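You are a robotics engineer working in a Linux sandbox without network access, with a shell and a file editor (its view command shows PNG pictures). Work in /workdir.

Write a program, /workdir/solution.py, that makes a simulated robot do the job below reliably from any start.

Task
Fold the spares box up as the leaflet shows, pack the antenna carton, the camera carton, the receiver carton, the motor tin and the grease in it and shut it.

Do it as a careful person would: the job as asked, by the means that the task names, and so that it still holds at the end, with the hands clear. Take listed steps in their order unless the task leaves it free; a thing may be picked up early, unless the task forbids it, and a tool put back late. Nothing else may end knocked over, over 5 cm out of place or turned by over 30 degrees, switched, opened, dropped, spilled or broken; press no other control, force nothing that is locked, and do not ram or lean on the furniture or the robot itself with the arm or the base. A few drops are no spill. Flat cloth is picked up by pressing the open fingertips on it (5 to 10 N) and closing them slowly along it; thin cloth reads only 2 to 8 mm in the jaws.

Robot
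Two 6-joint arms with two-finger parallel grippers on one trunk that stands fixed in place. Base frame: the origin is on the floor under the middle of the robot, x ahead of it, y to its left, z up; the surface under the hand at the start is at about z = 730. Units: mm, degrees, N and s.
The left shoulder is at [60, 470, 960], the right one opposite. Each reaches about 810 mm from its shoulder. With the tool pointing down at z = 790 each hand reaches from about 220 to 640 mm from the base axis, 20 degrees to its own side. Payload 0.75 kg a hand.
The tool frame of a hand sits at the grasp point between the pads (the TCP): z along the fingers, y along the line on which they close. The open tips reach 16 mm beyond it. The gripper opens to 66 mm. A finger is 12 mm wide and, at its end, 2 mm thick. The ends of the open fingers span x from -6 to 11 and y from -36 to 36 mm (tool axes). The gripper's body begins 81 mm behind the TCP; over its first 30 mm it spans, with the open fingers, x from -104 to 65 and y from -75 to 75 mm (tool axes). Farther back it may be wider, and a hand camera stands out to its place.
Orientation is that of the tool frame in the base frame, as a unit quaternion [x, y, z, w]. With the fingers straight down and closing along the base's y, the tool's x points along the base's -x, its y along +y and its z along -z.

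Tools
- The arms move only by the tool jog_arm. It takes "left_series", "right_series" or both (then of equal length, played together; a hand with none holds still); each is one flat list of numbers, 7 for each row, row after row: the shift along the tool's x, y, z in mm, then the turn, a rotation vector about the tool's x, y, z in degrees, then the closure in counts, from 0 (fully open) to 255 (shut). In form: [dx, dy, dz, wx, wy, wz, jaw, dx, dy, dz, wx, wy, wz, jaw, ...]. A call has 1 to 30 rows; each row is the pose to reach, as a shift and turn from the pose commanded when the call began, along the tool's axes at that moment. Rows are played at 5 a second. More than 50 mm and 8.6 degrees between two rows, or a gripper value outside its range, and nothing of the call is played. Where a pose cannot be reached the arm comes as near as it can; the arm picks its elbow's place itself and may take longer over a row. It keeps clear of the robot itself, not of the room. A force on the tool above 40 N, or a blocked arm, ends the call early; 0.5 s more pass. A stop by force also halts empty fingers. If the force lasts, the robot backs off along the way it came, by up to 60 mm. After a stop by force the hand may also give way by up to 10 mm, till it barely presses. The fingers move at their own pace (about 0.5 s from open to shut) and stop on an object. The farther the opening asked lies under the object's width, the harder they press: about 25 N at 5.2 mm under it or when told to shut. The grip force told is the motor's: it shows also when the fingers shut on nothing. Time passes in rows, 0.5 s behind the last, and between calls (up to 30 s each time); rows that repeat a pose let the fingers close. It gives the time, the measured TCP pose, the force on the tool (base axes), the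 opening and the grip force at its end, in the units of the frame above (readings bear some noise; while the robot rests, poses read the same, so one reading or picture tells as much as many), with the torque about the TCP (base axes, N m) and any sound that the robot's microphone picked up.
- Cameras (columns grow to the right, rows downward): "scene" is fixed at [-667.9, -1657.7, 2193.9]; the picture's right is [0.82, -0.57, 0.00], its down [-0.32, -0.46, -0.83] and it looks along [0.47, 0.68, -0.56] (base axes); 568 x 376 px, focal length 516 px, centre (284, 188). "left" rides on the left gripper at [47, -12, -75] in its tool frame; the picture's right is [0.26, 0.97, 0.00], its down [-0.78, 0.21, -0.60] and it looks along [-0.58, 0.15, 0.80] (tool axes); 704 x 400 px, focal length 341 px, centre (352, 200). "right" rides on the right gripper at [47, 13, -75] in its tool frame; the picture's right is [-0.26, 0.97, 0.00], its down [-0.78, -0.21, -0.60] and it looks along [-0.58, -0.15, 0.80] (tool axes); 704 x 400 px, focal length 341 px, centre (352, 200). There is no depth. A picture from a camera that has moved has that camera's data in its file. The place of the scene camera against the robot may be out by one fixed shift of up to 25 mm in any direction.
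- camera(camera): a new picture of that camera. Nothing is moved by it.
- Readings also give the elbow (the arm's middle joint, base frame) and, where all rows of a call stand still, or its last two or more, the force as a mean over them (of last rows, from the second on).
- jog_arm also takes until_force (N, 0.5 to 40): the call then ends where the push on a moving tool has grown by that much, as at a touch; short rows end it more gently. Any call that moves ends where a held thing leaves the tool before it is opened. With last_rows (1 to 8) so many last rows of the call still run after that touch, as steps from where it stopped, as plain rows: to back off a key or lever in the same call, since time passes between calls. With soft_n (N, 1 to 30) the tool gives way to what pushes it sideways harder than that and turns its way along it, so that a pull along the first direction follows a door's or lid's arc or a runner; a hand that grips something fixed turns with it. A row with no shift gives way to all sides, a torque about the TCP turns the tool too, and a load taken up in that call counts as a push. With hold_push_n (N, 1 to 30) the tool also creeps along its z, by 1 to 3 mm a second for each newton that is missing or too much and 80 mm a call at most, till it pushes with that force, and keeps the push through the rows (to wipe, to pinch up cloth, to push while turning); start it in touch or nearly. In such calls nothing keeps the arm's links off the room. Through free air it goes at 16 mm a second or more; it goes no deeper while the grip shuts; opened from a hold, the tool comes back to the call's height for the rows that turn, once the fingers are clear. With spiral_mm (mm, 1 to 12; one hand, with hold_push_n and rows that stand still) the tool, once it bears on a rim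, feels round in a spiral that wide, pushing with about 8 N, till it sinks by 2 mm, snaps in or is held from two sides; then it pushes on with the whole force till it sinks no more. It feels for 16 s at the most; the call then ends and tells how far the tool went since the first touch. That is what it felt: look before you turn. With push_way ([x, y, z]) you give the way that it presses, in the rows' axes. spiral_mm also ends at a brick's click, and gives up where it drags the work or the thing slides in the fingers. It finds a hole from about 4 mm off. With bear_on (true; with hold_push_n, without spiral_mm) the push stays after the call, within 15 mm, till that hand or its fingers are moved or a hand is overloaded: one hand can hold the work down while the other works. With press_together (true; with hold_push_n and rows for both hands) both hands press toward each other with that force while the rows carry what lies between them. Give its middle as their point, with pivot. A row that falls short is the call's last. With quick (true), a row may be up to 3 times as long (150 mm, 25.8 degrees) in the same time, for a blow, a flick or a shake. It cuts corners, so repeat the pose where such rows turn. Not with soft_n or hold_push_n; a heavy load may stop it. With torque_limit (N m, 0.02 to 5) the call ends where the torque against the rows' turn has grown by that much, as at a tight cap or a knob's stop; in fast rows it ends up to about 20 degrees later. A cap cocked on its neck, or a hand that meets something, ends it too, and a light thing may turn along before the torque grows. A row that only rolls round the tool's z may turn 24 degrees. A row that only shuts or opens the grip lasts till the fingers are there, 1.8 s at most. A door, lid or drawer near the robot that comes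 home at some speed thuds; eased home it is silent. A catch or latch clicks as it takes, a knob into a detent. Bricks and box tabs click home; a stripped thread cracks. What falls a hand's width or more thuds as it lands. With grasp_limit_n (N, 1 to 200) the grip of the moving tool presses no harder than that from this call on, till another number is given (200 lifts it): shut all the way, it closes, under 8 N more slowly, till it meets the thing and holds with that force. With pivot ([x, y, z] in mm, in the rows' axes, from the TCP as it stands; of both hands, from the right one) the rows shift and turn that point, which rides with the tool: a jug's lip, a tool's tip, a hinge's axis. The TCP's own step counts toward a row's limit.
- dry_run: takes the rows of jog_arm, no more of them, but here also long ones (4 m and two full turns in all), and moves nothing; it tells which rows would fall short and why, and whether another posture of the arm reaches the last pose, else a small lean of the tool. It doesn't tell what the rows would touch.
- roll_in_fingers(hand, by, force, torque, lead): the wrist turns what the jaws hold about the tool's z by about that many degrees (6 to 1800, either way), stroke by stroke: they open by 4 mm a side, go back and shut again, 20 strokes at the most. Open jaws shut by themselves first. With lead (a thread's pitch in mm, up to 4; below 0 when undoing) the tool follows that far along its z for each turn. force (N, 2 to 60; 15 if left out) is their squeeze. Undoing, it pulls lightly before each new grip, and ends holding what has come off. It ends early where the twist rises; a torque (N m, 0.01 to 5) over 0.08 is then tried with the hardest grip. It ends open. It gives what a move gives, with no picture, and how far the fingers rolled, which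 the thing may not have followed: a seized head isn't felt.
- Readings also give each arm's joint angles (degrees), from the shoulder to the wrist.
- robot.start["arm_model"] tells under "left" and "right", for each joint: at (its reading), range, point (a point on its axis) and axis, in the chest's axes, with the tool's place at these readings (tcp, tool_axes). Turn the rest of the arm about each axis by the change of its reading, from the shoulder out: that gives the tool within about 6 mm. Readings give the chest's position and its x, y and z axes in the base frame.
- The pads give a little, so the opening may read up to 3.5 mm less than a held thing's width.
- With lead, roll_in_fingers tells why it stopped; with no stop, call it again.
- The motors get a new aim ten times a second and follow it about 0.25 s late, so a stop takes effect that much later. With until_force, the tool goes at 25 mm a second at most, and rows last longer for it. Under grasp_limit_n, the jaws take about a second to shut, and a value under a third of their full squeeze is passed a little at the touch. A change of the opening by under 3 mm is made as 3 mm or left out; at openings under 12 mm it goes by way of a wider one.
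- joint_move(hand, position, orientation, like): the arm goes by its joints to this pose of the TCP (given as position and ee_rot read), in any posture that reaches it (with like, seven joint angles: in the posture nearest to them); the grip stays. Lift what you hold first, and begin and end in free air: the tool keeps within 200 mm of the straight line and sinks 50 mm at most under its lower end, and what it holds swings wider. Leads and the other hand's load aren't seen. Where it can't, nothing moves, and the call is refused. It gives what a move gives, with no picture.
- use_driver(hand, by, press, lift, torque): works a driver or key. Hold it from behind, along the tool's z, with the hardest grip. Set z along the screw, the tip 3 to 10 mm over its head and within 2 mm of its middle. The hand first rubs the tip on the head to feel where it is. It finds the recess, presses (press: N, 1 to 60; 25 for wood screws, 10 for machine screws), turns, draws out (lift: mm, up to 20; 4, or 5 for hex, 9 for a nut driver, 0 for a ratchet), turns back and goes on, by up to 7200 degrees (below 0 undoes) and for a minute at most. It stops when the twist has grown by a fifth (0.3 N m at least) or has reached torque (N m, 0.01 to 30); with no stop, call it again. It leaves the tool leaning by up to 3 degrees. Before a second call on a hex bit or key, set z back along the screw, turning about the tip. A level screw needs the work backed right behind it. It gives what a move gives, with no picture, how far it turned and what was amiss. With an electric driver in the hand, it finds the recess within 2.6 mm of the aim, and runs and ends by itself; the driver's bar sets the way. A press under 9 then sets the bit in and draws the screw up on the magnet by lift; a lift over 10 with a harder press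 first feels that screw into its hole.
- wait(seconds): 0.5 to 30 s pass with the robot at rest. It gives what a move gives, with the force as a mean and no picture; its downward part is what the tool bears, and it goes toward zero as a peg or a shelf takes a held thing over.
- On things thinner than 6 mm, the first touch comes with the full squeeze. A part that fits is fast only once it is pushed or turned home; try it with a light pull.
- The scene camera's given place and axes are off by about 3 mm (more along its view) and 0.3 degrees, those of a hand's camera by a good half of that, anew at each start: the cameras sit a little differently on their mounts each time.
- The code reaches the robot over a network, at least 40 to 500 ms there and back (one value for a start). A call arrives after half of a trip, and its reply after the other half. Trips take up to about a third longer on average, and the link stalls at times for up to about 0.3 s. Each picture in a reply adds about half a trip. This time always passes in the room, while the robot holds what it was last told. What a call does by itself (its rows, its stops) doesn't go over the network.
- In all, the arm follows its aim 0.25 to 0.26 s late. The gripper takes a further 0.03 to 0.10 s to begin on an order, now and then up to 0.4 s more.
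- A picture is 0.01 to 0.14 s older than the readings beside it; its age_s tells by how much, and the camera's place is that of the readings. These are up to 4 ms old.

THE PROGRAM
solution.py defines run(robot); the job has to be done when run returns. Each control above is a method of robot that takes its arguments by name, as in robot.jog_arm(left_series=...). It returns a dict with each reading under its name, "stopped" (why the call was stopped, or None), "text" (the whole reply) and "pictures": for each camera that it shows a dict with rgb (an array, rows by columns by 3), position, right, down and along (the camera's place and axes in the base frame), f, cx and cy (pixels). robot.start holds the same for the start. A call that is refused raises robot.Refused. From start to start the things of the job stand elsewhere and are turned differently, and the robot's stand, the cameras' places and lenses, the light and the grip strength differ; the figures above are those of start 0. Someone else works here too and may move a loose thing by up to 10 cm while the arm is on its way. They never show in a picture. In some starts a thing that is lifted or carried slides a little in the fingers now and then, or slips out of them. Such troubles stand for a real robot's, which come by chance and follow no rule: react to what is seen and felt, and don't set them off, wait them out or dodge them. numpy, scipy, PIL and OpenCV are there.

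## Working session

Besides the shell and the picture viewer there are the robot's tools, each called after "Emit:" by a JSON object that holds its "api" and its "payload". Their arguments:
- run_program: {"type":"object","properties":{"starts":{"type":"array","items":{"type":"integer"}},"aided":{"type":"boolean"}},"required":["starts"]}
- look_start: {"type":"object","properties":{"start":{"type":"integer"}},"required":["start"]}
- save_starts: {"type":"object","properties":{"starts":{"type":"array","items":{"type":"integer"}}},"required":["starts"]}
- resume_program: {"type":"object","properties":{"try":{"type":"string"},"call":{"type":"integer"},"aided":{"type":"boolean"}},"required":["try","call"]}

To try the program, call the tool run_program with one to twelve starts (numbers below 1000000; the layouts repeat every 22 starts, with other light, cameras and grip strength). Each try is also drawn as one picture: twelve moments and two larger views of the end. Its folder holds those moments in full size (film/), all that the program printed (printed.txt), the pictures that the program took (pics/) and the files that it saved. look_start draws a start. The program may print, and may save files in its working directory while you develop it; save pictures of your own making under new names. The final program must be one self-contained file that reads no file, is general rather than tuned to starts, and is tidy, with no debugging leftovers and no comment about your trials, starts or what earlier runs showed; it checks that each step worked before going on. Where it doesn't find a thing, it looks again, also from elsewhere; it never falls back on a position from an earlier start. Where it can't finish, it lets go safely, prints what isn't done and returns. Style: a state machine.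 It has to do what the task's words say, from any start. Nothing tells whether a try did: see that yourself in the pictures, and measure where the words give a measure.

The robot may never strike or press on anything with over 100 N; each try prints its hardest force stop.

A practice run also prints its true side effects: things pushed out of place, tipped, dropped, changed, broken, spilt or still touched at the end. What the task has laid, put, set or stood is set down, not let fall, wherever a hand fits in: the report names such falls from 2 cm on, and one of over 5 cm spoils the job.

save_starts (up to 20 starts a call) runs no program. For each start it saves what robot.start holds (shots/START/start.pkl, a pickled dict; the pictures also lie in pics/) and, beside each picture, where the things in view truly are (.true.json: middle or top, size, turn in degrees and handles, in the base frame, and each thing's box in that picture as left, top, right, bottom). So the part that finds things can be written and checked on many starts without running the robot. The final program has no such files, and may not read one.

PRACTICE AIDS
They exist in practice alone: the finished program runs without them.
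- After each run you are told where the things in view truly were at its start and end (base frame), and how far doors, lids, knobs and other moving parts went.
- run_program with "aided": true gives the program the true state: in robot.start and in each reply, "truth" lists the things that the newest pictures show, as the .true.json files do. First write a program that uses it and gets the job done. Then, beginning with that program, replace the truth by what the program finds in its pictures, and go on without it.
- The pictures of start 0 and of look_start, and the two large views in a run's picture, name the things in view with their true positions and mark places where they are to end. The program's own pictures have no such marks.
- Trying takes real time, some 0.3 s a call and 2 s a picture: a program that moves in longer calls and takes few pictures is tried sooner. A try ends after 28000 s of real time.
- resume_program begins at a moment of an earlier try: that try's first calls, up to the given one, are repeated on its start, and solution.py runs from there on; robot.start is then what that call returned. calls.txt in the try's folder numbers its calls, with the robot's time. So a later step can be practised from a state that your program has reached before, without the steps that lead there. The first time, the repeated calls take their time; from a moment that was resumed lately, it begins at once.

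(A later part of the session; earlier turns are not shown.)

```bash
cd /workdir; cat dev/kin.py; cat dev/lib.py; cat dev/mot.py
```

```text
import numpy as np
from scipy.spatial.transform import Rotation as Rot
def T(p=(0,0,0),R=None):
    M=np.eye(4); M[:3,3]=p
    if R is not None: M[:3,:3]=R
    return M
def inv(M):
    return T(-M[:3,:3].T@M[:3,3],M[:3,:3].T)
def rv(v): return Rot.from_rotvec(np.asarray(v,float),degrees=True).as_matrix()
def Rx(a): return rv([a,0,0])
def Ry(a): return rv([0,a,0])
def Rz(a): return rv([0,0,a])
def logR(R): return Rot.from_matrix(R).as_rotvec(degrees=True)
def ap(M,P): return np.asarray(P,float)@M[:3,:3].T+M[:3,3]
def unit(v): v=np.asarray(v,float); return v/np.linalg.norm(v)
SH={'left':np.array([60,470,960.]),'right':np.array([60,-470,960.])}
UP=np.array([59.55,0,300.]); FA=300.; WR=199.7
def fk(h,q,frames=False):
    # q: 6 readings (waist, shoulder, elbow, roll, pitch, wrist roll)
    s=-1 if h=='left' else 1
    M1=T(SH[h],Rz(-q[0] if h=='left' else q[0]))
    M2=M1@T(R=Ry(q[1]))
    M3=M2@T(UP,Ry(q[2]-90))
    M4=M3@T([FA,0,0],Rx(s*q[3]))
    M5=M4@T(R=Ry(q[4]))
    M6=M5@T([WR,0,0],Rx(s*q[5]))
    M=M6@T(R=np.array([[0,0,1],[0,1,0],[-1,0,0.]]))
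    return (M,[M1,M2,M3,M4,M5,M6]) if frames else M
if __name__=='__main__':
    np.set_printoptions(precision=3,suppress=True)
    print(fk('left',[31.1,2.15,93.49,0.03,85.23,30.88]))
    print(fk('right',[-32.93,3.4,101.75,-0.03,76.48,-32.84]))
    print(fk('left',[39.6, 27.6, 86.6, 15.2, 86.4, 36.4]), Rot.from_quat([-0.005, 0.976, 0.009, -0.218]).as_matrix())
    print(fk('left',[34.6, 41.9, 46.6, -8.8, 79.6, 35.6]), Rot.from_quat([-0.003, 0.992, 0.003, 0.13]).as_matrix())
LIM=np.array([[-175,175],[-104,70],[2,178],[-175,175],[-105,126],[-175,175.]])
TOOL=np.array([[0,0,1],[0,1,0],[-1,0,0.]])
L1=np.linalg.norm(UP); A1=np.degrees(np.arctan2(UP[0],UP[2]))
def ik(h,M,like=None):
    """returns q (6) or None"""
    s=-1 if h=='left' else 1
    w=M[:3,3]-WR*M[:3,2]-SH[h]
    yaw=np.degrees(np.arctan2(w[1],w[0])); r=np.hypot(w[0],w[1]); d=np.hypot(r,w[2])
    if d>L1+FA-0.01 or d<20: return None
    al=np.degrees(np.arccos((L1**2+d*d-FA*FA)/(2*L1*d)))
    be=np.degrees(np.arccos((L1**2+FA*FA-d*d)/(2*L1*FA)))
    q1=90-np.degrees(np.arctan2(w[2],r))-al-A1
    q2=180-be+A1
    Rw=(Rz(yaw)@Ry(q1+q2-90)).T@M[:3,:3]@TOOL.T
    a,b,c=Rot.from_matrix(Rw).as_euler('XYX',degrees=True)
    wrap=lambda x:(x+180)%360-180
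    sols=[np.array([s*yaw,q1,q2,s*a,b,s*c]),np.array([s*yaw,q1,q2,s*wrap(a+180),-b,s*wrap(c+180)])]
    if like is None: return sols[0]
    return min(sols,key=lambda q:np.abs(q-like).sum())
def margin(q):
    return -99 if q is None else float(np.min(np.minimum(q-LIM[:,0],LIM[:,1]-q)))
def jac(h,q):
    """6x6, per radian of each reading: linear in mm, angular in rad"""
    M,F=fk(h,q,True); s=-1 if h=='left' else 1
    ax=[s*F[0][:3,2],F[1][:3,1],F[2][:3,1],s*F[3][:3,0],F[4][:3,1],s*F[5][:3,0]]
    return np.array([np.r_[np.cross(a,M[:3,3]-f[:3,3]),a] for a,f in zip(ax,F)]).T
import numpy as np, pickle, os, cv2
from kin import *
HANDS=('left','right')
DOWN=np.array([[-1,0,0],[0,1,0],[0,0,-1.]])
def meas(r,h): return T(r[h+'_position'],Rot.from_quat(r[h+'_ee_rot']).as_matrix())
def interp(A,B,t): return T(A[:3,3]*(1-t)+B[:3,3]*t,A[:3,:3]@rv(logR(A[:3,:3].T@B[:3,:3])*t))
def fmt(v,n=1): return '['+' '.join(f'{x:.{n}f}' for x in np.ravel(v))+']'
SHORT={'left side':'LS','right side':'RS','left front ear':'LFE','right front ear':'RFE','left back ear':'LBE','right back ear':'RBE','front wall':'FW','wall top':'WT','inner wall':'IW','back wall':'BW','lid':'LID','lid flap':'FLAP','left lid wing':'LW','right lid wing':'RW'}
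class Bot:
    def __init__(s,robot,resume=None):
        s.robot=robot; s.r=robot.start; s.n=0; s.log=[]; s.things={}; s.verbose=True; s.ext={}
        s.cmd={h:meas(s.r,h) for h in HANDS}; s.jaw={h:0 for h in HANDS}
        if resume:
            d,n=resume
            L=pickle.load(open(f'/workdir/runs/{d}/log.pkl','rb'))
            s.log=[e for e in L if e['n']<=n]; e=s.log[-1]
            s.cmd={h:e['cmd'][h].copy() for h in HANDS}; s.jaw=dict(e['jaw']); s.n=n; s.things=dict(e['things']); s.ext=pickle.loads(e['ext']); s.r=e['last']
        else:
            s._note('start',s.r,{})
    def _note(s,kind,r,kw):
        for t in r.get('truth',[]) or []: s.things[t['name']]=t
        if 'left_position' in r: s.r={k:v for k,v in r.items() if k!='pictures'}
        e=dict(n=s.n,kind=kind,r={k:v for k,v in r.items() if k!='pictures'},cmd={h:s.cmd[h].copy() for h in HANDS},jaw=dict(s.jaw),things=dict(s.things),last=s.r,ext=pickle.dumps(s.ext),pics={})
        for c,p in (r.get('pictures') or {}).items():
            e['pics'][c]={k:v for k,v in p.items() if k!='rgb'}
            fn=os.path.abspath(f'im_{s.n:03d}_{c}.png'); cv2.imwrite(fn,p['rgb'][...,::-1]); e['pics'][c]['file']=fn
        s.log.append(e)
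    def save(s):
        s.log[-1]['ext']=pickle.dumps(s.ext); s.log[-1]['cmd']={h:s.cmd[h].copy() for h in HANDS}
        pickle.dump(s.log,open('log.pkl','wb'))
    def call(s,kind,**kw):
        r=getattr(s.robot,kind)(**kw); s.n+=1
        return r
    def pose(s,h): return meas(s.r,h)
    def q(s,h): return np.array(s.r[h+'_joint angles'])[[0,1,3,4,5,6]]
    def say(s,hands,r,tag=''):
        if not s.verbose: return
        out=f'#{s.n} t={r.get("t")} {tag}'
        for h in hands:
            M=s.pose(h)
            out+=f' | {h[0].upper()} p={fmt(M[:3,3])} e={fmt(M[:3,3]-s.cmd[h][:3,3])} er={fmt(logR(M[:3,:3]@s.cmd[h][:3,:3].T))} F={fmt(r[h+"_wrist_force"])} gap={r[h+"_finger_gap"]}/{r[h+"_grasp_force"]}'
        known=('stopped','text','t','truth','pictures','chest position','chest axes')
        for k,v in r.items():
            if k in known or k.startswith('left_') or k.startswith('right_') or 'joints allow' in k: continue
            out+=f' !!{k}: {v}'
        if r.get('stopped'): out+=f' STOPPED {r["stopped"]}'
        out+=s.angles(r.get('truth'))
        print(out)
    def rows(s,paths,tag='',**kw):
        """paths: hand -> list of (pose, jaw), one a row"""
        n=max(len(p) for p in paths.values())
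        paths={h:list(p)+[p[-1]]*(n-len(p)) for h,p in paths.items()}
        out={h:[] for h in paths}; cur={h:(s.cmd[h],s.jaw[h]) for h in paths}
        for i in range(n):
            m=1
            for h in paths:
                D=inv(cur[h][0])@paths[h][i][0]
                m=max(m,int(np.ceil(max(np.linalg.norm(D[:3,3])/48,np.linalg.norm(logR(D[:3,:3]))/8.4))))
            for h in paths:
                out[h]+=[(interp(cur[h][0],paths[h][i][0],k/m),paths[h][i][1]) for k in range(1,m+1)]; cur[h]=paths[h][i]
        paths=out; n=max(len(p) for p in paths.values())
        for k in range(0,n,30):
            args={}
            for h,p in paths.items():
                I=inv(s.cmd[h]); flat=[]
                for M,j in p[k:k+30]:
                    D=I@M; flat+=[*D[:3,3],*logR(D[:3,:3]),j]
                args[h+'_series']=[round(float(x),3) for x in flat]
            r=s.call('jog_arm',**args,**kw)
            for h,p in paths.items(): s.cmd[h],s.jaw[h]=p[k:k+30][-1]
            bad=r.get('stopped') or any('out of reach' in x for x in r)
            s.r={k2:v for k2,v in r.items() if k2!='pictures'}
            s.say(paths,r,tag)
            if bad:
                for h in (HANDS if r.get('stopped') else paths): s.cmd[h]=s.pose(h)
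            s._note('jog',r,kw)
            if bad: return r
        return r
    def move(s,left=None,right=None,step=25,turn=6,hold=0,tag='',**kw):
        """each: pose, or list of poses / (pose,jaw); waypoints of both hands are paired"""
        W={}
        for h,w in (('left',left),('right',right)):
            if w is None: continue
            if not isinstance(w,list): w=[w]
            j=s.jaw[h]; cur=s.cmd[h]; W[h]=[]
            for x in w:
                if isinstance(x,tuple):
                    j=x[1]; x=x[0]
                cur=cur if x is None else x
                W[h].append((cur,j))
        m=max(len(w) for w in W.values())
        for h in W: W[h]+=[W[h][-1]]*(m-len(W[h]))
        paths={h:[] for h in W}; cur={h:(s.cmd[h],s.jaw[h]) for h in W}
        for i in range(m):
            n=1
            for h in W:
                D=inv(cur[h][0])@W[h][i][0]
                n=max(n,int(np.ceil(np.linalg.norm(D[:3,3])/step-1e-6)),int(np.ceil(np.linalg.norm(logR(D[:3,:3]))/turn-1e-6)))
            for h in W:
                paths[h]+=[(interp(cur[h][0],W[h][i][0],(k+1)/n),cur[h][1]+(W[h][i][1]-cur[h][1])*(k+1)/n) for k in range(n)]
                cur[h]=W[h][i]
        for h in W: paths[h]+=[paths[h][-1]]*hold
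        return s.rows(paths,tag=tag,**kw)
    def jmove(s,h,M):
        q=ik(h,M,s.q(h))
        r=s.call('joint_move',hand=h,position=[float(x) for x in M[:3,3]],orientation=[float(x) for x in Rot.from_matrix(M[:3,:3]).as_quat()],like=[float(x) for x in np.insert(q,2,0)])
        s.cmd[h]=M.copy(); s._note('jmove',r,{}); s.say([h],r,'jmove'); return r
    def wait(s,t):
        r=s.call('wait',seconds=t); s._note('wait',r,{}); return r
    def go(s,h,w,**kw): return s.move(**{h:w},**kw)
    def cam(s,c):
        r=s.call('camera',camera=c); s._note('cam',r,{})
        if s.verbose: print(f'#{s.n} cam {c}',s.angles(r.get('truth')))
        return r['pictures'][c]
    def angles(s,truth=None):
        out=''
        for t in truth or []:
            n=t['name'][11:]
            if n in SHORT and abs(t['now'])>0.4: out+=f' {SHORT[n]}={t["now"]:.0f}'
            if t['name']=='spares box': out+=f' box={t["centre"]} yaw={t["yaw"]} tilt={t["tilt"]}'
        return out
    def box(s):
        t=s.things['spares box']
        return T([t['centre'][0],t['centre'][1],730],Rz(t['yaw']+90))

def tip(p,R,off=(2.5,0,16)):
    """tool pose that puts the tool point off at p"""
    return T(np.asarray(p,float)-R@np.asarray(off,float),R)
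CAM={'left':T([46.5,-13.4,-75.4],np.array([[.2562,-.7773,-.5746],[.9666,.2039,.1552],[-.0035,-.5952,.8036]])),
     'right':T([47.1,12.0,-75.9],np.array([[-.257,-.7748,-.5776],[.9664,-.2061,-.1535],[0,-.5976,.8018]]))}
for _M in CAM.values():
    _U,_,_V=np.linalg.svd(_M[:3,:3]); _M[:3,:3]=_U@_V
def lookat(h,pos,target,down):
    z=unit(np.array(target,float)-pos); x=unit(np.cross(down,z)); y=np.cross(z,x)
    return T(pos,np.array([x,y,z]).T)@inv(CAM[h])
from lib import *
BIAS=np.array([0,.87,.43,0,0,0]); FRIC=np.array([.14,.68,.5,.2,.28,.25]); STIFF=np.array([1.2,3.5,3.8,0.8,2.3,0.5])
SIDE={'left':1,'right':-1}; OTHER={'left':'right','right':'left'}
MIR=np.diag([1,-1,1,1.])
def jawof(gap): return float(np.clip(255*(1-gap/66),0,255))
class W:
    def __init__(s,M,gap=None,F=(0,0,0)): s.M=M; s.gap=gap; s.F=np.array(F,float)
class Mover(Bot):
    def __init__(s,robot,resume=None):
        super().__init__(robot,resume); s.verbose=False
        if 'arm' not in s.ext:
            s.ext['arm']={h:dict(M=s.pose(h),F=np.zeros(3),gap=66.,sg=np.zeros(6),res=np.zeros(6)) for h in HANDS}
        s.arm=s.ext['arm']
    def qm(s,h):
        q=ik(h,s.pose(h),s.q(h)); return s.q(h) if q is None else q
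    def home(s,h,M):
        s.jmove(h,M); s.arm[h].update(M=s.pose(h),F=np.zeros(3))
    def play(s,step=25,turn=6,hold=0,tag='',free=False,opts={},**ways):
        ways={h:[x if isinstance(x,W) else W(x) for x in (w if isinstance(w,list) else [w])] for h,w in ways.items()}
        m=max(len(w) for w in ways.values()); dense={}; cur={}
        for h,w in ways.items():
            a=s.arm[h]; cur[h]=W(s.pose(h) if free else a['M'],a['gap'],a['F']); dense[h]=[]; prev=cur[h]; out=[]
            for x in w+[w[-1]]*(m-len(w)):
                prev=W(prev.M if x.M is None else x.M,prev.gap if x.gap is None else x.gap,x.F); out.append(prev)
            ways[h]=out
        for i in range(m):
            n=1
            for h in ways:
                D=inv(cur[h].M)@ways[h][i].M
                n=max(n,int(np.ceil(max(np.linalg.norm(D[:3,3])/step,np.linalg.norm(logR(D[:3,:3]))/turn,np.linalg.norm(ways[h][i].F-cur[h].F)/6)-1e-6)))
            for h in ways:
                A,B=cur[h],ways[h][i]
                dense[h]+=[W(interp(A.M,B.M,k/n),A.gap+(B.gap-A.gap)*k/n,A.F+(B.F-A.F)*k/n) for k in range(1,n+1)]
                cur[h]=B
        paths={}; q0={}; qd={}
        for h in ways:
            a=s.arm[h]; q0[h]=s.qm(h); qp=q0[h] if free else ik(h,a['M'],q0[h]); paths[h]=[]
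            if qp is None: qp=q0[h]
            for x in dense[h]:
                q=ik(h,x.M,qp)
                if margin(q)<0.5: raise RuntimeError(f'{h} unreachable {fmt(x.M[:3,3])} {q}')
                a['sg']=np.clip(a['sg']+(q-qp)/0.06,-1,1); qp=q
                qc=q-BIAS-a['res']+FRIC*a['sg']+(jac(h,q)[:3].T@x.F/1000)/STIFF
                paths[h].append((fk(h,qc),jawof(max(x.gap,0))))
            paths[h]+=[paths[h][-1]]*hold; qd[h]=qp
            a.update(M=cur[h].M,gap=cur[h].gap,F=cur[h].F)
        r=s.rows(paths,tag=tag,**opts)
        bad=r.get('stopped') or any('out of reach' in x for x in r)
        for h in (HANDS if r.get('stopped') else ways):
            a=s.arm[h]
            if bad: a.update(M=s.pose(h),F=np.zeros(3))
            elif free:
                q=s.qm(h); ok=(np.abs(a['sg'])>0.99)&(np.abs(qd[h]-q0[h])>0.1)
                a['res']=np.clip(a['res']+np.where(ok,0.8*(q-qd[h]),0),-0.8,0.8)
        s.report(ways,r,tag); s.log[-1]['ext']=pickle.dumps(s.ext)
        return r
    def report(s,hs,r,tag):
        out=f'#{s.n} {tag}'
        for h in hs:
            out+=f' |{h[0].upper()} e={fmt(s.pose(h)[:3,3]-s.arm[h]["M"][:3,3])} F={fmt(r[h+"_wrist_force"],0)} g={r[h+"_finger_gap"]:.0f}'
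        known=('stopped','text','t','truth','pictures','chest position','chest axes','stops so far')
        for k,v in r.items():
            if k in known or k.startswith('left_') or k.startswith('right_') or 'joints allow' in k: continue
            out+=f' !!{k}: {v}'
        if r.get('stopped'): out=out.split(' !!')[0]+f' STOPPED {r["stopped"][:70]}'
        if tag or '!!' in out or 'STOPPED' in out: print(out+s.changes(r))
    def changes(s,r):
        out=''; seen=s.ext.setdefault('seen',{})
        for t in r.get('truth') or []:
            n=t['name'][11:]
            if n in SHORT:
                if abs(t['now']-seen.get(n,0))>1: out+=f' {SHORT[n]}={t["now"]:.0f}'; seen[n]=t['now']
            elif t['name']=='spares box':
                v=(t['centre'],t['yaw'],t['tilt'])
                if v!=seen.get('box'): out+=f' box={fmt(t["centre"],0)}@{t["yaw"]+90:.0f}'+(f' tilt={t["tilt"]}' if t['tilt'] else ''); seen['box']=v
        return out
    def look(s,*cs):
        for c in cs:
            p=s.cam(c); print(f'#{s.n} cam {c}'+s.changes(s.log[-1]['r']))
        return p
    def reach(s,tol=1.2,tag='',**ways):
        kw={k:ways.pop(k) for k in list(ways) if k not in HANDS}
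        r=s.play(free=True,**kw,**ways)
        for k in range(2):
            off={h:s.arm[h]['M'] for h in ways if np.linalg.norm(s.pose(h)[:3,3]-s.arm[h]['M'][:3,3])>tol}
            if not off: break
            r=s.play(free=True,**off)
        if tag: s.report(ways,r,tag)
        return r
def place(F,h,p,R,off=(3,0,16)):
    """p,R,off are written for the right hand in frame F; mirrored for the left"""
    M=tip(p,R,off)
    return F@(MIR@M@MIR if h=='left' else M)
def vec(F,h,v):
    v=np.array(v,float); v[1]*=-SIDE[h]; return F[:3,:3]@v
```

```bash
cd /workdir; cat dev/ops.py; cat dev/ops2.py; cat dev/clear.py; cat solution.py
```

```text
from mot import *
UPZ=lambda M,d: T([0,0,d])@M
def rest(h): return T([330,SIDE[h]*260,900],Rx(-SIDE[h]*15)@DOWN)
def move_item(b,h,name,xy,yaw2=None):
    t=b.things[name]; c=np.array(t['centre']); yaw=t['yaw'] if t['size'][0]!=t['size'][1] else 0
    yaw=(yaw+90)%180-90; yaw2=yaw if yaw2 is None else yaw2
    A=tip([c[0],c[1],734],Rz(yaw)@DOWN); B=tip([xy[0],xy[1],735],Rz(yaw2)@DOWN)
    b.reach(**{h:W(UPZ(A,60),66)}); b.play(step=12,**{h:A}); b.play(**{h:W(A,t['size'][1]-6)},hold=2,tag='grip')
    b.play(**{h:[UPZ(A,35),UPZ(B,35),B]}); b.play(**{h:[W(B,66),W(B,66),UPZ(B,80)]},tag='put')
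def hold(b,h,F,x,y,N=14,lean=25,z=3,turn=0):
    R=Rx(lean)@Rz(turn)@DOWN
    b.reach(**{h:[W(place(F,h,[x,y,70],R),0),place(F,h,[x,y,z+10],R)]})
    b.play(step=4,tag='hold',**{h:[place(F,h,[x,y,z],R),W(None,None,[0,0,-N])]})
def unhold(b,h):
    M=b.pose(h); b.arm[h]['M']=M
    b.play(step=10,**{h:[W(M),UPZ(M,10),UPZ(M,80)]})
def cs(a): return np.cos(np.radians(a)),np.sin(np.radians(a))
def lift(b,h,F,x,d,Rad,top=55,lean=10,push=10,dbg=False):
    """hinge at y=-d of frame F, flap of radius Rad lying towards -y"""
    R=Rx(lean)@DOWN; off=(3,-33,16); P=lambda y,z: place(F,h,[x,y,z],R,off); I=inv(F)
    at=lambda: ap(I@b.pose(h),(3,33*SIDE[h],16))*[1,-SIDE[h],1]
    V=lambda y,z: vec(F,h,[0,y,z])
    y0=-d-Rad-8
    b.reach(**{h:[W(P(y0,50),66),P(y0,6)]})
    b.play(step=3,**{h:P(y0,-2.5)}); z0=at()[2]
    b.arm[h]['M']=P(y0,z0)
    b.play(step=3,**{h:[W(P(y0+3,z0),None,V(0,-1)),W(P(-d-Rad,z0),None,V(2,-2)),W(None,None,V(push,-2))]})
    e=at(); print('   table z',round(z0,1),'edge at',fmt(e-[x,-d-Rad,0]))
    d=-e[1]-Rad; b.arm[h]['M']=P(e[1],z0)
    def A(a):
        c,s_=cs(a); ft=a/50
        return W(P(-d-Rad*c,z0+Rad*s_),None,V(push*c+ft*s_,-push*s_+ft*c))
    angs=[0,2,5]+list(np.arange(10,top,6.))+[top]
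    if dbg:
        for k in range(0,len(angs),3): b.play(step=5,tag=f'a{angs[k:k+3][-1]}',**{h:[A(a) for a in angs[k:k+3]]})
    else: b.play(step=5,tag=f'lift {top}',**{h:[A(a) for a in angs]})
    c,s_=cs(top); M=A(top).M
    b.play(step=8,tag='let go',**{h:[W(M),P(-d-(Rad+5)*c-3,(Rad+5)*s_),P(y0-4,Rad*s_)]})
def sweep(b,h,F,x,d,Rad,top,lean=20,a0=22,r2=None,endF=3,dbg=False):
    R=Rx(lean)@DOWN; off=(3,-33,16); P=lambda y,z: place(F,h,[x,y,z],R,off)
    V=lambda y,z: vec(F,h,[0,y,z]); r2=r2 or Rad*0.68
    b.reach(**{h:[W(P(-d-Rad-10,20),66),P(-d-Rad-8,4)]})
    def A(a):
        r=np.interp(a,[5,30,70],[Rad-2,Rad-7,r2]); c,s_=cs(a); ft=np.interp(a,[0,90,180],[0.5,2,endF])
        return W(P(-d-r*c,r*s_+1.5+3*a/180),None,V(ft*s_,ft*c))
    angs=list(np.arange(5,top,8.))+[top]
    if dbg:
        for k in range(0,len(angs),3): b.play(step=5,tag=f'a{angs[k:k+3][-1]}',**{h:[A(a) for a in angs[k:k+3]]})
    else: b.play(step=5,tag=f'sweep {top}',hold=2,**{h:[A(a) for a in angs]})
    b.play(step=8,tag='back',**{h:[W(A(a).M) for a in np.arange(top-10,60,-12)]+[P(-d-22,35),P(-d-22,75)]})
from ops import *
def hinge(F,h,x,d):
    """frame on the hinge that lies d toward h's side of F"""
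    return F@T([x,SIDE[h]*d,0])
PAD=(3,-33,16)
class Finger:
    """outer open finger of hand h, working in hinge frame G (flap toward -y)"""
    def __init__(s,b,h,G): s.b=b; s.h=h; s.G=G
    def w(s,y,z,lean,fy=0,fz=0,gap=66,x=0):
        return W(place(s.G,s.h,[x,y,z],Rx(lean)@DOWN,(3,-gap/2,16)),gap,vec(s.G,s.h,[0,fy,fz]))
    def at(s):
        g=s.b.r[s.h+'_finger_gap']
        return ap(inv(s.G)@s.b.pose(s.h),(3,g/2*SIDE[s.h],16))*[1,-SIDE[s.h],1]
    def play(s,ws,dbg=0,tag='',**kw):
        if dbg:
            for k in range(0,len(ws),dbg): s.b.play(tag=f'{tag} {k}',**{s.h:ws[k:k+dbg]},**kw); print('      at',fmt(s.at()))
        else: return s.b.play(tag=tag,**{s.h:ws},**kw)
def lift2(b,h,G,R,top=45,lean=0,push=13,dbg=0,need=4.5):
    f=Finger(b,h,G); y0=-R-9
    b.reach(**{h:[f.w(y0,50,lean),f.w(y0,6,lean)]})
    f.play([f.w(y0,-3,lean)],step=3); z0=f.at()[2]
    b.arm[h]['M']=f.w(y0,z0,lean).M
    f.play([f.w(y0+3,z0,lean,0,-2),f.w(-R,z0,lean,2,-3),f.w(-R,z0,lean,push,-3)],step=3)
    e=f.at(); print('   table z',round(z0,1),'edge at',fmt(e-[0,-R,0]))
    y=e[1]+R; b.arm[h]['M']=f.w(e[1],z0,lean).M
    def A(a):
        c,s_=cs(a); ft=need*min(a/14,1); p=np.interp(a,[0,20,45],[push,push,push*0.6])
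        return f.w(y-R*c,z0+R*s_,lean+a/4,p*c+ft*s_,-p*s_+ft*c)
    f.play([A(a) for a in [0,2,5]+list(np.arange(10,top,5.))+[top]],dbg,'lift',step=5)
    e=f.at(); r=np.hypot(e[1]-y,e[2]-z0); a=np.degrees(np.arctan2(e[2]-z0,y-e[1])); print(f'   r={r:.1f} a={a:.0f}')
    b.arm[h]['M']=b.pose(h); L=lean+top/4
    f.play([f.w(e[1],e[2],L),f.w(e[1]-8,e[2]+2,L),f.w(y0-6,e[2],L)],0,'let go',step=8)
    return y,z0
def sweep2(b,h,G,R,top,y=0,z0=0,lean=(30,22),dbg=0,need=3.5,gapend=66,r2=None):
    f=Finger(b,h,G); r2=r2 or R*0.7
    b.reach(**{h:[f.w(y-R-12,z0+20,lean[0]),f.w(y-R-8,z0+2,lean[0])]})
    def A(a):
        r=np.interp(a,[0,30,70],[R-2,R-9,r2]); c,s_=cs(a); ft=need*np.interp(a,[10,90,180],[0,0.8,1.3])
        return f.w(y-r*c-1.5*s_,z0+1.5+r*s_-1.5*c,np.interp(a,[30,90],lean),ft*s_,ft*c,np.interp(a,[100,150],[66,gapend]))
    f.play([A(a) for a in list(np.arange(2,top,8.))+[top]],dbg,f'sweep {top}',step=5,hold=0 if dbg else 2)
    back=[A(a) for a in np.arange(top-10,top*0.5,-12)]
    for w in back: w.F*=0
    f.play(back+[f.w(y-R*0.9,R*0.8,lean[1]),f.w(y-R*0.9,R+30,lean[1])],0,'back',step=8)
def ear(b,h,F,end,sigma0=87,sigma=84,top=156,r=34,zt=27,dbg=0,e1=-39):
    """end=-1 front, +1 back"""
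    def P(e,sg=sigma,z=zt):
        S=T([end*58,-86,1.5],Rx(90-sg))@T(R=Rz(end*e))
        M=S@tip([end*r,0,z],Rz(0 if end>0 else 180)@DOWN)
        return F@(MIR@M@MIR if h=='left' else M)
    A=P(e1,sigma0,75)
    q=ik(h,A,b.q(h))
    b.reach(turn=8,**{h:[W(A,36),P(e1,sigma0,50)]})
    b.play(step=10,tag='pinch',**{h:[W(P(e1,sigma0)),W(None,0),W(None,0),W(None,0)]})
    es=list(np.arange(e1,top,8.))+[top]
    ws=[W(P(e)) for e in es]
    if dbg:
        for k in range(0,len(ws),dbg): b.play(turn=8,tag=f'e{es[k:k+dbg][-1]}',**{h:ws[k:k+dbg]})
    else: b.play(turn=8,tag=f'ear {top}',hold=1,**{h:ws})
    e0=0.6*(top-14)
    b.play(turn=8,tag='back',**{h:[W(P(e)) for e in np.linspace(top,e0,9)]+[W(P(e0,sigma0),20),W(None,20)]})
    b.play(step=12,tag='up',**{h:P(e0,sigma0,80)})
def turnbox(b,h,F2,sigma=86):
    F=b.box()
    def P(F,sg,z=28):
        M=T([0,-86,1.5],Rx(90-sg))@tip([0,0,z],DOWN)
        return F@(MIR@M@MIR if h=='left' else M)
    b.reach(turn=8,**{h:[W(P(F,85,80),30),P(F,85,50)]})
    b.play(step=10,tag='pinch',**{h:[W(P(F,85)),W(None,0),W(None,0),W(P(F,sigma))]})
    b.play(step=12,turn=5,tag='turn',**{h:[P(interp(F,F2,t),sigma) for t in np.linspace(0,1,7)[1:]]})
    b.play(step=10,tag='free',**{h:[W(P(F2,sigma),34),W(P(F2,sigma,80))]})
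def roll(b,h,G,dbg=0):
    """G: frame on the front wall hinge"""
    f=Finger(b,h,G)
    def B(y,z,lean,gap,fy=0,fz=0):
        return W(place(G,h,[0,y,z],Rx(lean)@DOWN,(3,gap/2+1,16)),gap,vec(G,h,[0,fy,fz]))
    r=72
    def S(a):
        c,s_=cs(a); ft=np.interp(a,[40,90],[0,3])
        return B(-r*c-3*s_,1.5+r*s_-3*c,20,50,ft*s_,ft*c)
    b.reach(**{h:[B(-110,110,20,50),B(-110,42,20,50)]})
    f.play([S(a) for a in np.arange(45,91,9)],dbg,'upright',step=8)
    def Rl(t):
        c,s_=cs(t); h2=np.array([0,46.4])+7.6*np.array(cs(t/2))[::-1]
        p=h2+24*np.array([s_,c])+2.5*np.array([-c,s_]); ft=np.interp(t,[0,30,180],[3,7,7])
        lean=np.interp(t,[60,150],[20,3])
        gap=np.interp(t,[0,60,90],[50,45,p[0]+3]) if t<90 else p[0]+2
        return B(p[0],p[1],lean,gap,ft*c*(t<90),-ft*s_)
    f.play([Rl(t) for t in np.arange(10,171,10)],dbg,'roll',step=8)
    f.play([B(5.5,21,2,0)]*4,0,'squeeze')
    f.play([B(12,21,2,18),B(12,21,2,18),B(12,70,2,18)],0,'open',step=12)
def chain(fw,wt,iw):
    """H2 point and direction of inner wall in hinge frame (y,z)"""
    d=lambda a: np.array([-cs(a)[0],cs(a)[1]])
    return np.array([0,1.5])+45*d(fw)+7.6*d(fw+wt), d(fw+wt+iw)
def crease_inner(b,h,G,fw0=41,fw1=18,top=84,rho=14,dbg=0):
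    def P(fw,wt,iw,rho=rho,gap=None):
        p,d=chain(fw,wt,iw); p=p+rho*d
        return W(place(G,h,[0,*p],Rx(90-fw-wt-iw)@DOWN),gap)
    b.reach(**{h:[P(fw0,0,0,75,36),P(fw0,0,0,55)]})
    b.play(step=10,tag='pinch',**{h:[P(fw0,0,0),W(None,0),W(None,0),W(None,0)]})
    ws=[P(fw0+(fw1-fw0)*t,min(10,60*t),top*t) for t in np.linspace(0,1,13)[1:]]
    Finger(b,h,G).play(ws,dbg,'crease')
    b.play(tag='back',**{h:[P(fw0-10,0,45),P(fw0-10,0,45,gap=20),P(fw0-10,0,45,gap=20),P(fw0-10,0,45,70)]})
def roll2(b,h,G,dbg=0,fw0=26):
    f=Finger(b,h,G)
    def B(y,z,lean,gap,fy=0,fz=0):
        return W(place(G,h,[0,y,z],Rx(lean)@DOWN,(3,gap/2+1,16)),gap,vec(G,h,[0,fy,fz]))
    def P(fw,wt,iw,rho,lean,ft,gap=None):
        p,d=chain(fw,wt,iw); n=np.array([d[1],-d[0]]); p=p+rho*d-2.5*n
        return B(*p,lean,gap or (p[0]+4)/cs(lean)[0],ft*n[0]*(n[0]>0),ft*n[1])
    b.reach(**{h:[B(-72,110,15,52),B(-72,46,15,52)]})
    f.play([P(fw0+(90-fw0)*t,5*t,40+18*t,24,15,4*t,52) for t in np.linspace(0,1,7)],dbg,'upright',step=8)
    ws=[P(90,5+7*t,58+22*t,24,15,4+5*t,52-10*t) for t in np.linspace(0,1,4)[1:]]
    ws+=[P(90,12+73*t,80,24+7*t,15-13*t,9) for t in np.linspace(0,1,9)[1:]]
    f.play(ws,dbg,'roll',step=8)
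    f.play([B(5.5,19,2,0)]*4,0,'squeeze')
    f.play([B(12,19,2,18),B(12,19,2,18),B(12,70,2,18)],0,'open',step=12)
def brace(b,h,B,u=28,N=14,lean=25,vin=40,vout=87.5):
    """B box frame; straddle the left side (v>0)"""
    R=Ry(lean)@Rx(4)@DOWN
    def P(z,gap,F=(0,0,0)): return W(B@tip([u,vin,z],R,(3,-gap/2,16)),gap,F)
    b.reach(turn=8,**{h:[P(90,66),P(14,66)]})
    b.play(step=4,tag='brace',**{h:[P(3,66),P(3,66,[0,0,-N])]})
    b.play(step=3,tag='upright',hold=2,**{h:[P(3,g,[0,0,-N]) for g in np.linspace(66,vout-vin,4)]})
def roll3(b,h,G,dbg=0,fw0=26,fw=74):
    f=Finger(b,h,G)
    def B(y,z,lean,gap,fy=0,fz=0):
        return W(place(G,h,[0,y,z],Rx(lean)@DOWN,(3,gap/2+1,16)),gap,vec(G,h,[0,fy,fz]))
    def P(fw,wt,iw,rho,lean,fy,fz,gap):
        p,d=chain(fw,wt,iw); n=np.array([d[1],-d[0]]); p=p+rho*d-2.5*n
        return B(*p,lean,gap,fy,fz)
    b.reach(**{h:[B(-72,110,15,54),B(-72,46,15,54)]})
    f.play([P(fw0+(fw-fw0)*t,5*t,40+14*t,28,15,3*t,0,54) for t in np.linspace(0,1,6)],dbg and 6,'upright',step=8)
    K=np.array([[fw,5,54,28,15,3,0,54],[fw,12,80,28,15,1,-7,54],[fw+2,40,82,28,12,0,-9,50],[fw+8,65,82,29,8,-2,-7,38],[fw+14,85,82,30,3,0,-2,14]],float)
    ws=[P(*(K[i]+(K[i+1]-K[i])*t)) for i in range(4) for t in (1/3,2/3,1)]
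    f.play(ws,dbg,'roll',step=8)
    f.play([B(5.5,17,2,0)]*4,0,'squeeze')
    f.play([B(12,17,2,18),B(12,17,2,18),B(12,70,2,18)],0,'open',step=12)
def away(b,h):
    b.play(**{h:UPZ(b.pose(h),30)}); b.play(turn=8,**{h:rest(h)})
def roll4(b,h,G,K,dbg=0,sub=2):
    """K rows: fw,wt,iw,rho,lean,fy,fz,gap"""
    f=Finger(b,h,G); K=np.array(K,float)
    def B(y,z,lean,gap,fy=0,fz=0):
        return W(place(G,h,[0,y,z],Rx(lean)@DOWN,(3,gap/2+1,16)),gap,vec(G,h,[0,fy,fz]))
    def P(fw,wt,iw,rho,lean,fy,fz,gap):
        p,d=chain(fw,wt,iw); n=np.array([d[1],-d[0]]); p=p+rho*d-2.5*n
        return B(*p,lean,gap,fy,fz)
    b.reach(**{h:[B(-85,110,15,54),B(-85,46,15,54)]})
    f.play([P(*(K[0]+(K[1]-K[0])*t)) for t in np.linspace(0,1,6)],dbg and 6,'upright',step=8)
    ws=[P(*(K[i]+(K[i+1]-K[i])*t/sub)) for i in range(1,len(K)-1) for t in range(1,sub+1)]
    f.play(ws,dbg,'roll',step=8)
    f.play([B(5.5,17,2,0)]*4,0,'squeeze')
    f.play([B(12,17,2,18),B(12,17,2,18),B(12,70,2,18)],0,'open',step=12)
def crease_top(b,h,G,fw0=41,fw1=14,top=92,rho=1,dbg=0):
    def P(fw,wt,rho=rho,gap=None):
        p,d=chain(fw,wt,0); p=p+(rho-7.6)*d
        return W(place(G,h,[0,*p],Rx(90-fw-wt)@DOWN),gap)
    b.reach(**{h:[P(fw0,0,85,30),P(fw0,0,62)]})
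    b.play(step=10,tag='pinch',**{h:[P(fw0,0),W(None,0),W(None,0),W(None,0)]})
    ws=[P(fw0+(fw1-fw0)*t,top*t) for t in np.linspace(0,1,13)[1:]]
    Finger(b,h,G).play(ws,dbg,'crease')
    b.play(tag='back',**{h:[P(fw0-10,45),P(fw0-10,45,gap=20),P(fw0-10,45,gap=20),P(fw0-10,45,75)]})
def carry(b,h,F2,at='left'):
    """pinch a wall of the locked tray and move the box to F2"""
    F=b.box()
    L={'left':tip([0,86,28],DOWN),'right':tip([0,-86,28],DOWN),'front':tip([-57.7,0,28],Rz(-90)@DOWN)}[at]
    b.reach(turn=8,**{h:[W(UPZ(F@L,60),36),UPZ(F@L,25)]})
    b.play(step=10,tag='pinch',**{h:[W(F@L),W(None,0),W(None,0),W(None,0)]})
    b.play(step=15,turn=6,tag='carry',**{h:[interp(F,F2,t)@L for t in np.linspace(0,1,7)[1:]]})
    b.play(step=10,tag='free',**{h:[W(F2@L,36),W(F2@L,36),W(UPZ(F2@L,60))]})
def hold2(b,h,F,x,y,N=16,lean=30,z=3,gap=66,turn=90):
    R=Rx(lean)@Rz(turn)@DOWN
    b.reach(turn=8,**{h:[W(place(F,h,[x,y,70],R),gap),place(F,h,[x,y,z+10],R)]})
    b.play(step=4,tag='hold',**{h:[place(F,h,[x,y,z],R),W(None,None,[0,0,-N])]})
def sweep3(b,h,G,R,top,y=0,z0=0,dbg=0,need=6,a0=15):
    """closed fingers"""
    f=Finger(b,h,G); r2=R*0.72
    b.reach(**{h:[f.w(y-R-16,z0+25,33,gap=0),f.w(y-R-10,z0+2,33,gap=0)]})
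    def A(a):
        r=np.interp(a,[0,30,70],[R-2,R-9,r2]); c,s_=cs(a); ft=need*np.interp(a,[10,90,180],[0,0.8,1.3])
        return f.w(y-r*c-3.5*s_,z0+1.5+r*s_-1.5*c,np.interp(a,[70,150],[33,18]),ft*s_,ft*c,0)
    f.play([A(a) for a in list(np.arange(2,top,8.))+[top]],dbg,f'sweep {top}',step=5,hold=0 if dbg else 2)
    back=[A(a) for a in np.arange(top-10,top*0.5,-12)]
    for w in back: w.F*=0
    f.play(back+[f.w(y-R*0.6,R*0.8,30,gap=0),f.w(y-R*0.6,R+30,25,gap=0)],0,'back',step=8)
def stop(b,h,F,z=36,lean=35,N=0):
    """F: frame with -y toward the front of the box"""
    G=hinge(F,h,0,63); f=Finger(b,h,G)
    b.reach(turn=8,**{h:[f.w(-25,90,lean,gap=0),f.w(-14,z,lean,gap=0)]})
    f.play([f.w(-4,z,lean,gap=0)],0,'stop',step=4)
def dirn(a): return np.array([-cs(a)[0],cs(a)[1]])
def pull_back(b,h,G,fl0=62,fl1=40,top=80,dbg=0):
    f=Finger(b,h,G)
    def P(a,fl,rho=13,gap=None,pull=0,ft=0):
        p=np.array([0,1.5])+158*dirn(a)+rho*dirn(a+fl); Fv=pull*dirn(a)+ft*dirn(a+90)
        return W(place(G,h,[0,*p],Rx(90-a-fl)@DOWN),gap,vec(G,h,[0,*Fv]))
    b.reach(**{h:[P(0,fl0,75,34),P(0,fl0,45)]})
    b.play(step=10,tag='pinch',**{h:[P(0,fl0),W(None,0),W(None,0),W(None,0)]})
    f.play([P(top*t,fl0+(fl1-fl0)*t,pull=4,ft=2) for t in np.linspace(0,1,13)[1:]],dbg,'pull',step=15)
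    e=0.57*(top-13)
    b.play(step=15,tag='back',**{h:[P(a,fl0) for a in np.linspace(top-10,e,4)]+[P(e,fl0,gap=24),P(e,fl0,gap=24),P(e,fl0,60)]})
def lidpt(bw,lid,r,off=3.5): return np.array([0,1.5])+45.3*dirn(bw)+r*dirn(bw+lid)-off*dirn(bw+lid+90)
def stroke(b,h,G,K,dbg=0,sub=3,tag='stroke'):
    """rows: bw,lid,r,lean,force"""
    f=Finger(b,h,G); K=np.array(K,float)
    def P(bw,lid,r,lean,ft,off=3.5): return f.w(*lidpt(bw,lid,r,off),lean,*(ft*dirn(bw+lid+90)),0)
    b.reach(**{h:[P(*K[0][:4],0,25)]})
    f.play([P(*(K[i]+(K[i+1]-K[i])*t/sub)) for i in range(len(K)-1) for t in range(i>0,sub+1)],dbg,tag,step=10)
def hem_pinch(b,h,F,lean=4,z=14,N=6):
    G=hinge(F,h,0,57.7); P=lambda z:place(G,h,[0,0,z],Rx(lean)@DOWN)
    b.reach(turn=8,**{h:[W(P(90),40),P(55)]})
    b.play(step=10,tag='hem pinch',**{h:[W(P(z)),W(None,0),W(None,0),W(None,0),W(None,0,[0,0,-N])]})
def hem_free(b,h):
    M=b.pose(h); b.arm[h]['M']=M
    b.play(step=12,**{h:[W(M,36),W(M,36),UPZ(M,70)]})
def fork(b,h,G,K,dbg=0,sub=3,tag='fork',off=1.5):
    """rows: bw,lid,r,lean,force,pull,gap"""
    f=Finger(b,h,G); K=np.array(K,float)
    def P(bw,lid,r,lean,ft,pull,gap): return f.w(*lidpt(bw,lid,r,off),lean,*(ft*dirn(bw+lid+90)+pull*dirn(bw+lid)),gap)
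    f.play([P(*(K[i]+(K[i+1]-K[i])*t/sub)) for i in range(len(K)-1) for t in range(i>0,sub+1)],dbg,tag,step=12)
def corner_hold(b,h,F,N=15):
    f=Finger(b,h,hinge(F,h,0,63))
    b.reach(turn=8,**{h:[f.w(-25,90,45,gap=36),f.w(-10,34,45,gap=36)]})
    f.play([f.w(-1,34,45,gap=36),f.w(-1,39,45,0,0,gap=24),f.w(-1,40,45,0,0,gap=12),f.w(-1,40,45,0,-N,gap=12),f.w(-1,40,45,0,-N,gap=12)],0,'corner',step=4)
    print('    at',fmt(f.at()))
import numpy as np
from kin import *
def boxpts(lo,hi,s=6):
    ax=[np.linspace(l,h,max(2,int((h-l)/s)+1)) for l,h in zip(lo,hi)]
    P=np.stack(np.meshgrid(*ax,indexing='ij'),-1).reshape(-1,3)
    return P[((P==lo)|(P==hi)).any(1)]
def handpts(h,gap):
    P=[]
    for z in np.r_[np.arange(17,-48,-3.),-55,-62,-70]:
        t=min(1,(17-z)/64)
        for s in (1,-1):
            Q=boxpts(np.array([-2-25*t,gap/2+5*t,z]),np.array([9+22*t,gap/2+2+24*t,z]),4); Q[:,1]*=s; P.append(Q)
    c=-12 if h=='left' else 12
    for lo,hi in (([-23,-77,-98],[25,77,-72]),([-104,-22,-145],[-55,22,-95]),([47,c-18,-90],[66,c+18,-67]),([-35,-35,-210],[35,35,-98])):
        P.append(boxpts(np.array(lo,float),np.array(hi,float)))
    return np.vstack(P)
def gapbetween(A,B):
    from scipy.spatial import cKDTree
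    d,i=cKDTree(A).query(B); k=d.argmin(); return d[k],B[k]
import sys; sys.path.insert(0,'/workdir/dev')
from ops2 import *
def run(robot):
    b=Mover(robot,('041_start6',343))
    try:
        F=b.box()@T(R=Rz(-90))
        hem_pinch(b,'right',F)
        F=b.box()@T(R=Rz(-90))
        h='left'; G=hinge(F,h,0,62); f=Finger(b,h,G)
        b.reach(turn=8,**{h:[f.w(-200,60,48),f.w(-190,3,48)]})
        f.play([f.w(-175,0,48,0,-1),f.w(-160,0,48,2,-1),f.w(-160,0,48,5,0)],0,'touch',step=6)
        fork(b,h,G,[[0,0,114,48,0,-5,66],[10,0,113,52,2,-4,66],[30,0,112,60,2,-2,66]],dbg=3)
        f.play([f.w(-150,75,60),f.w(-175,60,60),f.w(-175,8,52),f.w(-130,4,52)],0,'drop',step=12)
        fork(b,h,G,[[3,0,85,52,0,0,66],[20,0,87,64,2,0,66],[55,0,91,68,2,0,66],[88,0,95,62,2,0,66],[92,10,97,60,3,0,66]],dbg=2)
        fork(b,h,G,[[85,0,95,62,0,0,66],[30,0,95,66,0,0,66],[25,0,135,60,0,0,66]],tag='back')
    finally: b.save()
```

View /workdir/start0/pics/000_scene.png

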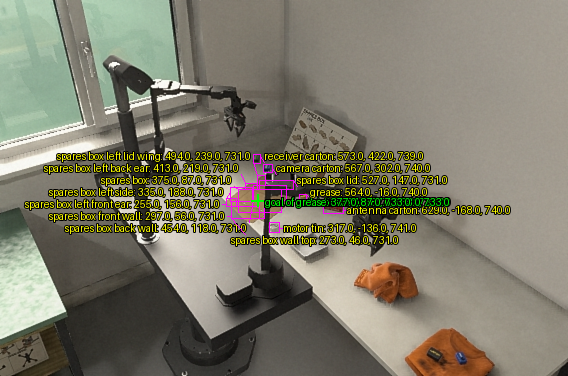

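```bash
cd /workdir; ls runs/044_start6 runs/044_start6/* | head -60; ls pics | head; cat shots/6/pics/*scene*.true.json | head -150; cat dev/v.py dev/vis0.py
```

```text
runs/044_start6/calls.txt
runs/044_start6/film.png
runs/044_start6/log.pkl
runs/044_start6/printed.txt
runs/044_start6/solution.py

runs/044_start6:
calls.txt
film
film.png
log.pkl
printed.txt
solution.py

runs/044_start6/film:
00_681s.png
01_681s.png
02_681s.png
03_720s.png
04_720s.png
05_720s.png
06_720s.png
07_720s.png
08_720s.png
09_720s.png
10_720s.png
11_720s.png
{"time_s": 0.0, "things": [{"name": "spares box", "centre": [322.0, 60.0, 731.0], "size": [173.0, 123.0, 3.0], "yaw": -90.0, "tilt": 0, "foot_top_z": [730.0, 733.0], "box": [233, 198, 315, 263]}, {"name": "antenna carton", "centre": [547.0, -234.0, 740.0], "size": [92.0, 24.0, 20.0], "yaw": 53.0, "tilt": 0, "foot_top_z": [730.0, 750.0], "box": [400, 168, 426, 197]}, {"name": "spares box inside", "top": [324.0, 60.0, 733.0], "size": [146.0, 86.0], "yaw": -90.0}, {"name": "camera carton", "centre": [442.0, 286.0, 740.0], "size": [46.0, 38.0, 21.0], "yaw": 54.0, "tilt": 0, "foot_top_z": [730.0, 751.0], "box": [197, 151, 219, 174]}, {"name": "receiver carton", "centre": [334.0, 242.0, 739.0], "size": [56.0, 34.0, 18.0], "yaw": 167.0, "tilt": 0, "foot_top_z": [730.0, 748.0], "box": [196, 191, 220, 216]}, {"name": "motor tin", "centre": [316.0, -153.0, 741.0], "size": [46.0, 46.0, 22.0], "yaw": -92.0, "tilt": 0, "foot_top_z": [730.0, 752.0], "box": [347, 247, 367, 267]}, {"name": "grease", "centre": [427.0, -118.0, 740.0], "size": [36.0, 36.0, 20.0], "yaw": 28.0, "tilt": 0, "foot_top_z": [730.0, 750.0], "box": [349, 204, 363, 220]}, {"name": "spares box right side", "centre": [321.0, -49.0, 731.0], "moves": "turns", "axis": [-1.0, 0.01, 0.0],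 "pivot": [321.0, -27.0, 731.0], "now": 0.0, "shut_open": [90.0, 0.0], "box": [301, 220, 332, 268]}, {"name": "spares box right back ear", "centre": [405.0, -50.0, 731.0], "handles": [[424.0, -46.0, 731.0]], "moves": "turns", "axis": [-0.01, -1.0, 0.0], "pivot": [379.0, -50.0, 731.0], "now": 0.0, "shut_open": [90.0, 0.0], "box": [316, 202, 335, 224]}, {"name": "spares box right front ear", "centre": [235.0, -49.0, 731.0], "handles": [[212.0, -44.0, 731.0]], "moves": "turns", "axis": [0.01, 1.0, 0.0], "pivot": [263.0, -49.0, 731.0], "now": -0.0, "shut_open": [90.0, 0.0], "box": [294, 263, 317, 289]}, {"name": "spares box left side", "centre": [323.0, 169.0, 731.0], "moves": "turns", "axis": [1.0, -0.01, 0.0], "pivot": [323.0, 146.0, 731.0], "now": 0.0, "shut_open": [90.0, 0.0], "box": [217, 194, 250, 241]}, {"name": "spares box left back ear", "centre": [406.0, 168.0, 731.0], "handles": [[425.0, 159.0, 731.0]], "moves": "turns", "axis": [-0.01, -1.0, 0.0], "pivot": [381.0, 169.0, 731.0], "now": 0.0, "shut_open": [90.0, 0.0], "box": [235, 178, 256, 199]}, {"name": "spares box right lid wing", "centre": [487.0, -40.0, 731.0], "handles": [[498.0, -52.0, 731.0]], "moves": "turns", "axis": [-1.0, 0.01, 0.0], "pivot": [485.0, -23.0, 731.0], "now": 0.0, "shut_open": [90.0, 0.0], "box": [320, 172, 342, 201]}, {"name": "spares box left front ear", "centre": [236.0, 169.0, 731.0], "handles": [[214.0, 160.0, 731.0]], "moves": "turns", "axis": [0.01, 1.0, 0.0], "pivot": [265.0, 170.0, 731.0], "now": -0.0, "shut_open": [90.0, 0.0], "box": [212, 235, 233, 262]}, {"name": "spares box back wall", "centre": [406.0, 59.0, 731.0], "moves": "turns", "axis": [-0.01, -1.0, 0.0], "pivot": [384.0, 59.0, 731.0], "now": -0.0, "shut_open": [90.0, 0.0], "box": [251, 183, 320, 218]}, {"name": "spares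 box left lid wing", "centre": [489.0, 157.0, 731.0], "handles": [[499.0, 170.0, 731.0]], "moves": "turns", "axis": [1.0, -0.01, 0.0], "pivot": [486.0, 141.0, 731.0], "now": 0.0, "shut_open": [90.0, 0.0], "box": [251, 150, 272, 181]}]}import sys,glob,cv2,numpy as np
# usage: v.py run [n ...] ; montage of hand/scene pictures, hand ones turned upright
run=glob.glob(f'/workdir/runs/{int(sys.argv[1]):03d}_*')[0]
a=sys.argv[2:]; sc=1.0; cols=2
if a and a[0].startswith('s='): sc=float(a.pop(0)[2:])
if a and a[0].startswith('c='): cols=int(a.pop(0)[2:])
fs=sorted(glob.glob(run+'/im_*.png'))
if a: fs=[f for n in a for f in fs if int(f.split('im_')[-1][:3])==int(n)]
else: fs=[f for f in fs if 'im_000' not in f]
ims=[]
for f in fs:
    im=cv2.imread(f)
    if 'scene' not in f: im=im[::-1,::-1]
    c=np.zeros((400,704,3),np.uint8); c[:im.shape[0],:im.shape[1]]=im
    c=cv2.resize(c,None,fx=sc,fy=sc,interpolation=cv2.INTER_AREA if sc<1 else cv2.INTER_CUBIC)
    cv2.putText(c,f.split('im_')[-1][:-4],(3,14),0,0.5,(0,255,255),1); ims.append(c)
cols=min(cols,len(ims))
while len(ims)%cols: ims.append(np.zeros_like(ims[0]))
cv2.imwrite('/workdir/dev/v.png',np.vstack([np.hstack(ims[i:i+cols]) for i in range(0,len(ims),cols)]))
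import pickle,glob,cv2,numpy as np
from kin import *
def load(run):
    d=glob.glob(f'/workdir/runs/{int(run):03d}_*')[0]
    return pickle.load(open(d+'/log.pkl','rb'))
def pic(L,n,c=None):
    e=[e for e in L if e['n']==n][0]
    c=c or list(e['pics'])[0]
    p=dict(e['pics'][c]); p['rgb']=cv2.imread(p['file'])[...,::-1].copy(); p['name']=c
    return p,e
def campose(p):
    R=np.array([p['right'],p['down'],p['along']]).T
    U,_,V=np.linalg.svd(R)
    return T(p['position'],U@V)
def proj(p,C,P):
    q=ap(inv(C),P); return np.stack([p['cx']+p['f']*q[...,0]/q[...,2],p['cy']+p['f']*q[...,1]/q[...,2]],-1)
def boxof(e):
    t=e['things']['spares box']; return T([t['centre'][0],t['centre'][1],730],Rz(t['yaw']+90))
def rect(p,C,B,z=3,ur=(-180,280),vr=(-150,150),s=2):
    u=np.arange(ur[0],ur[1],1/s); v=np.arange(vr[1],vr[0],-1/s)
    U,V=np.meshgrid(u,v); P=ap(B,np.stack([U,V,0*U+z],-1))
    x=proj(p,C,P).astype(np.float32)-0.5
    return cv2.remap(p['rgb'],x[...,0],x[...,1],cv2.INTER_CUBIC)
```

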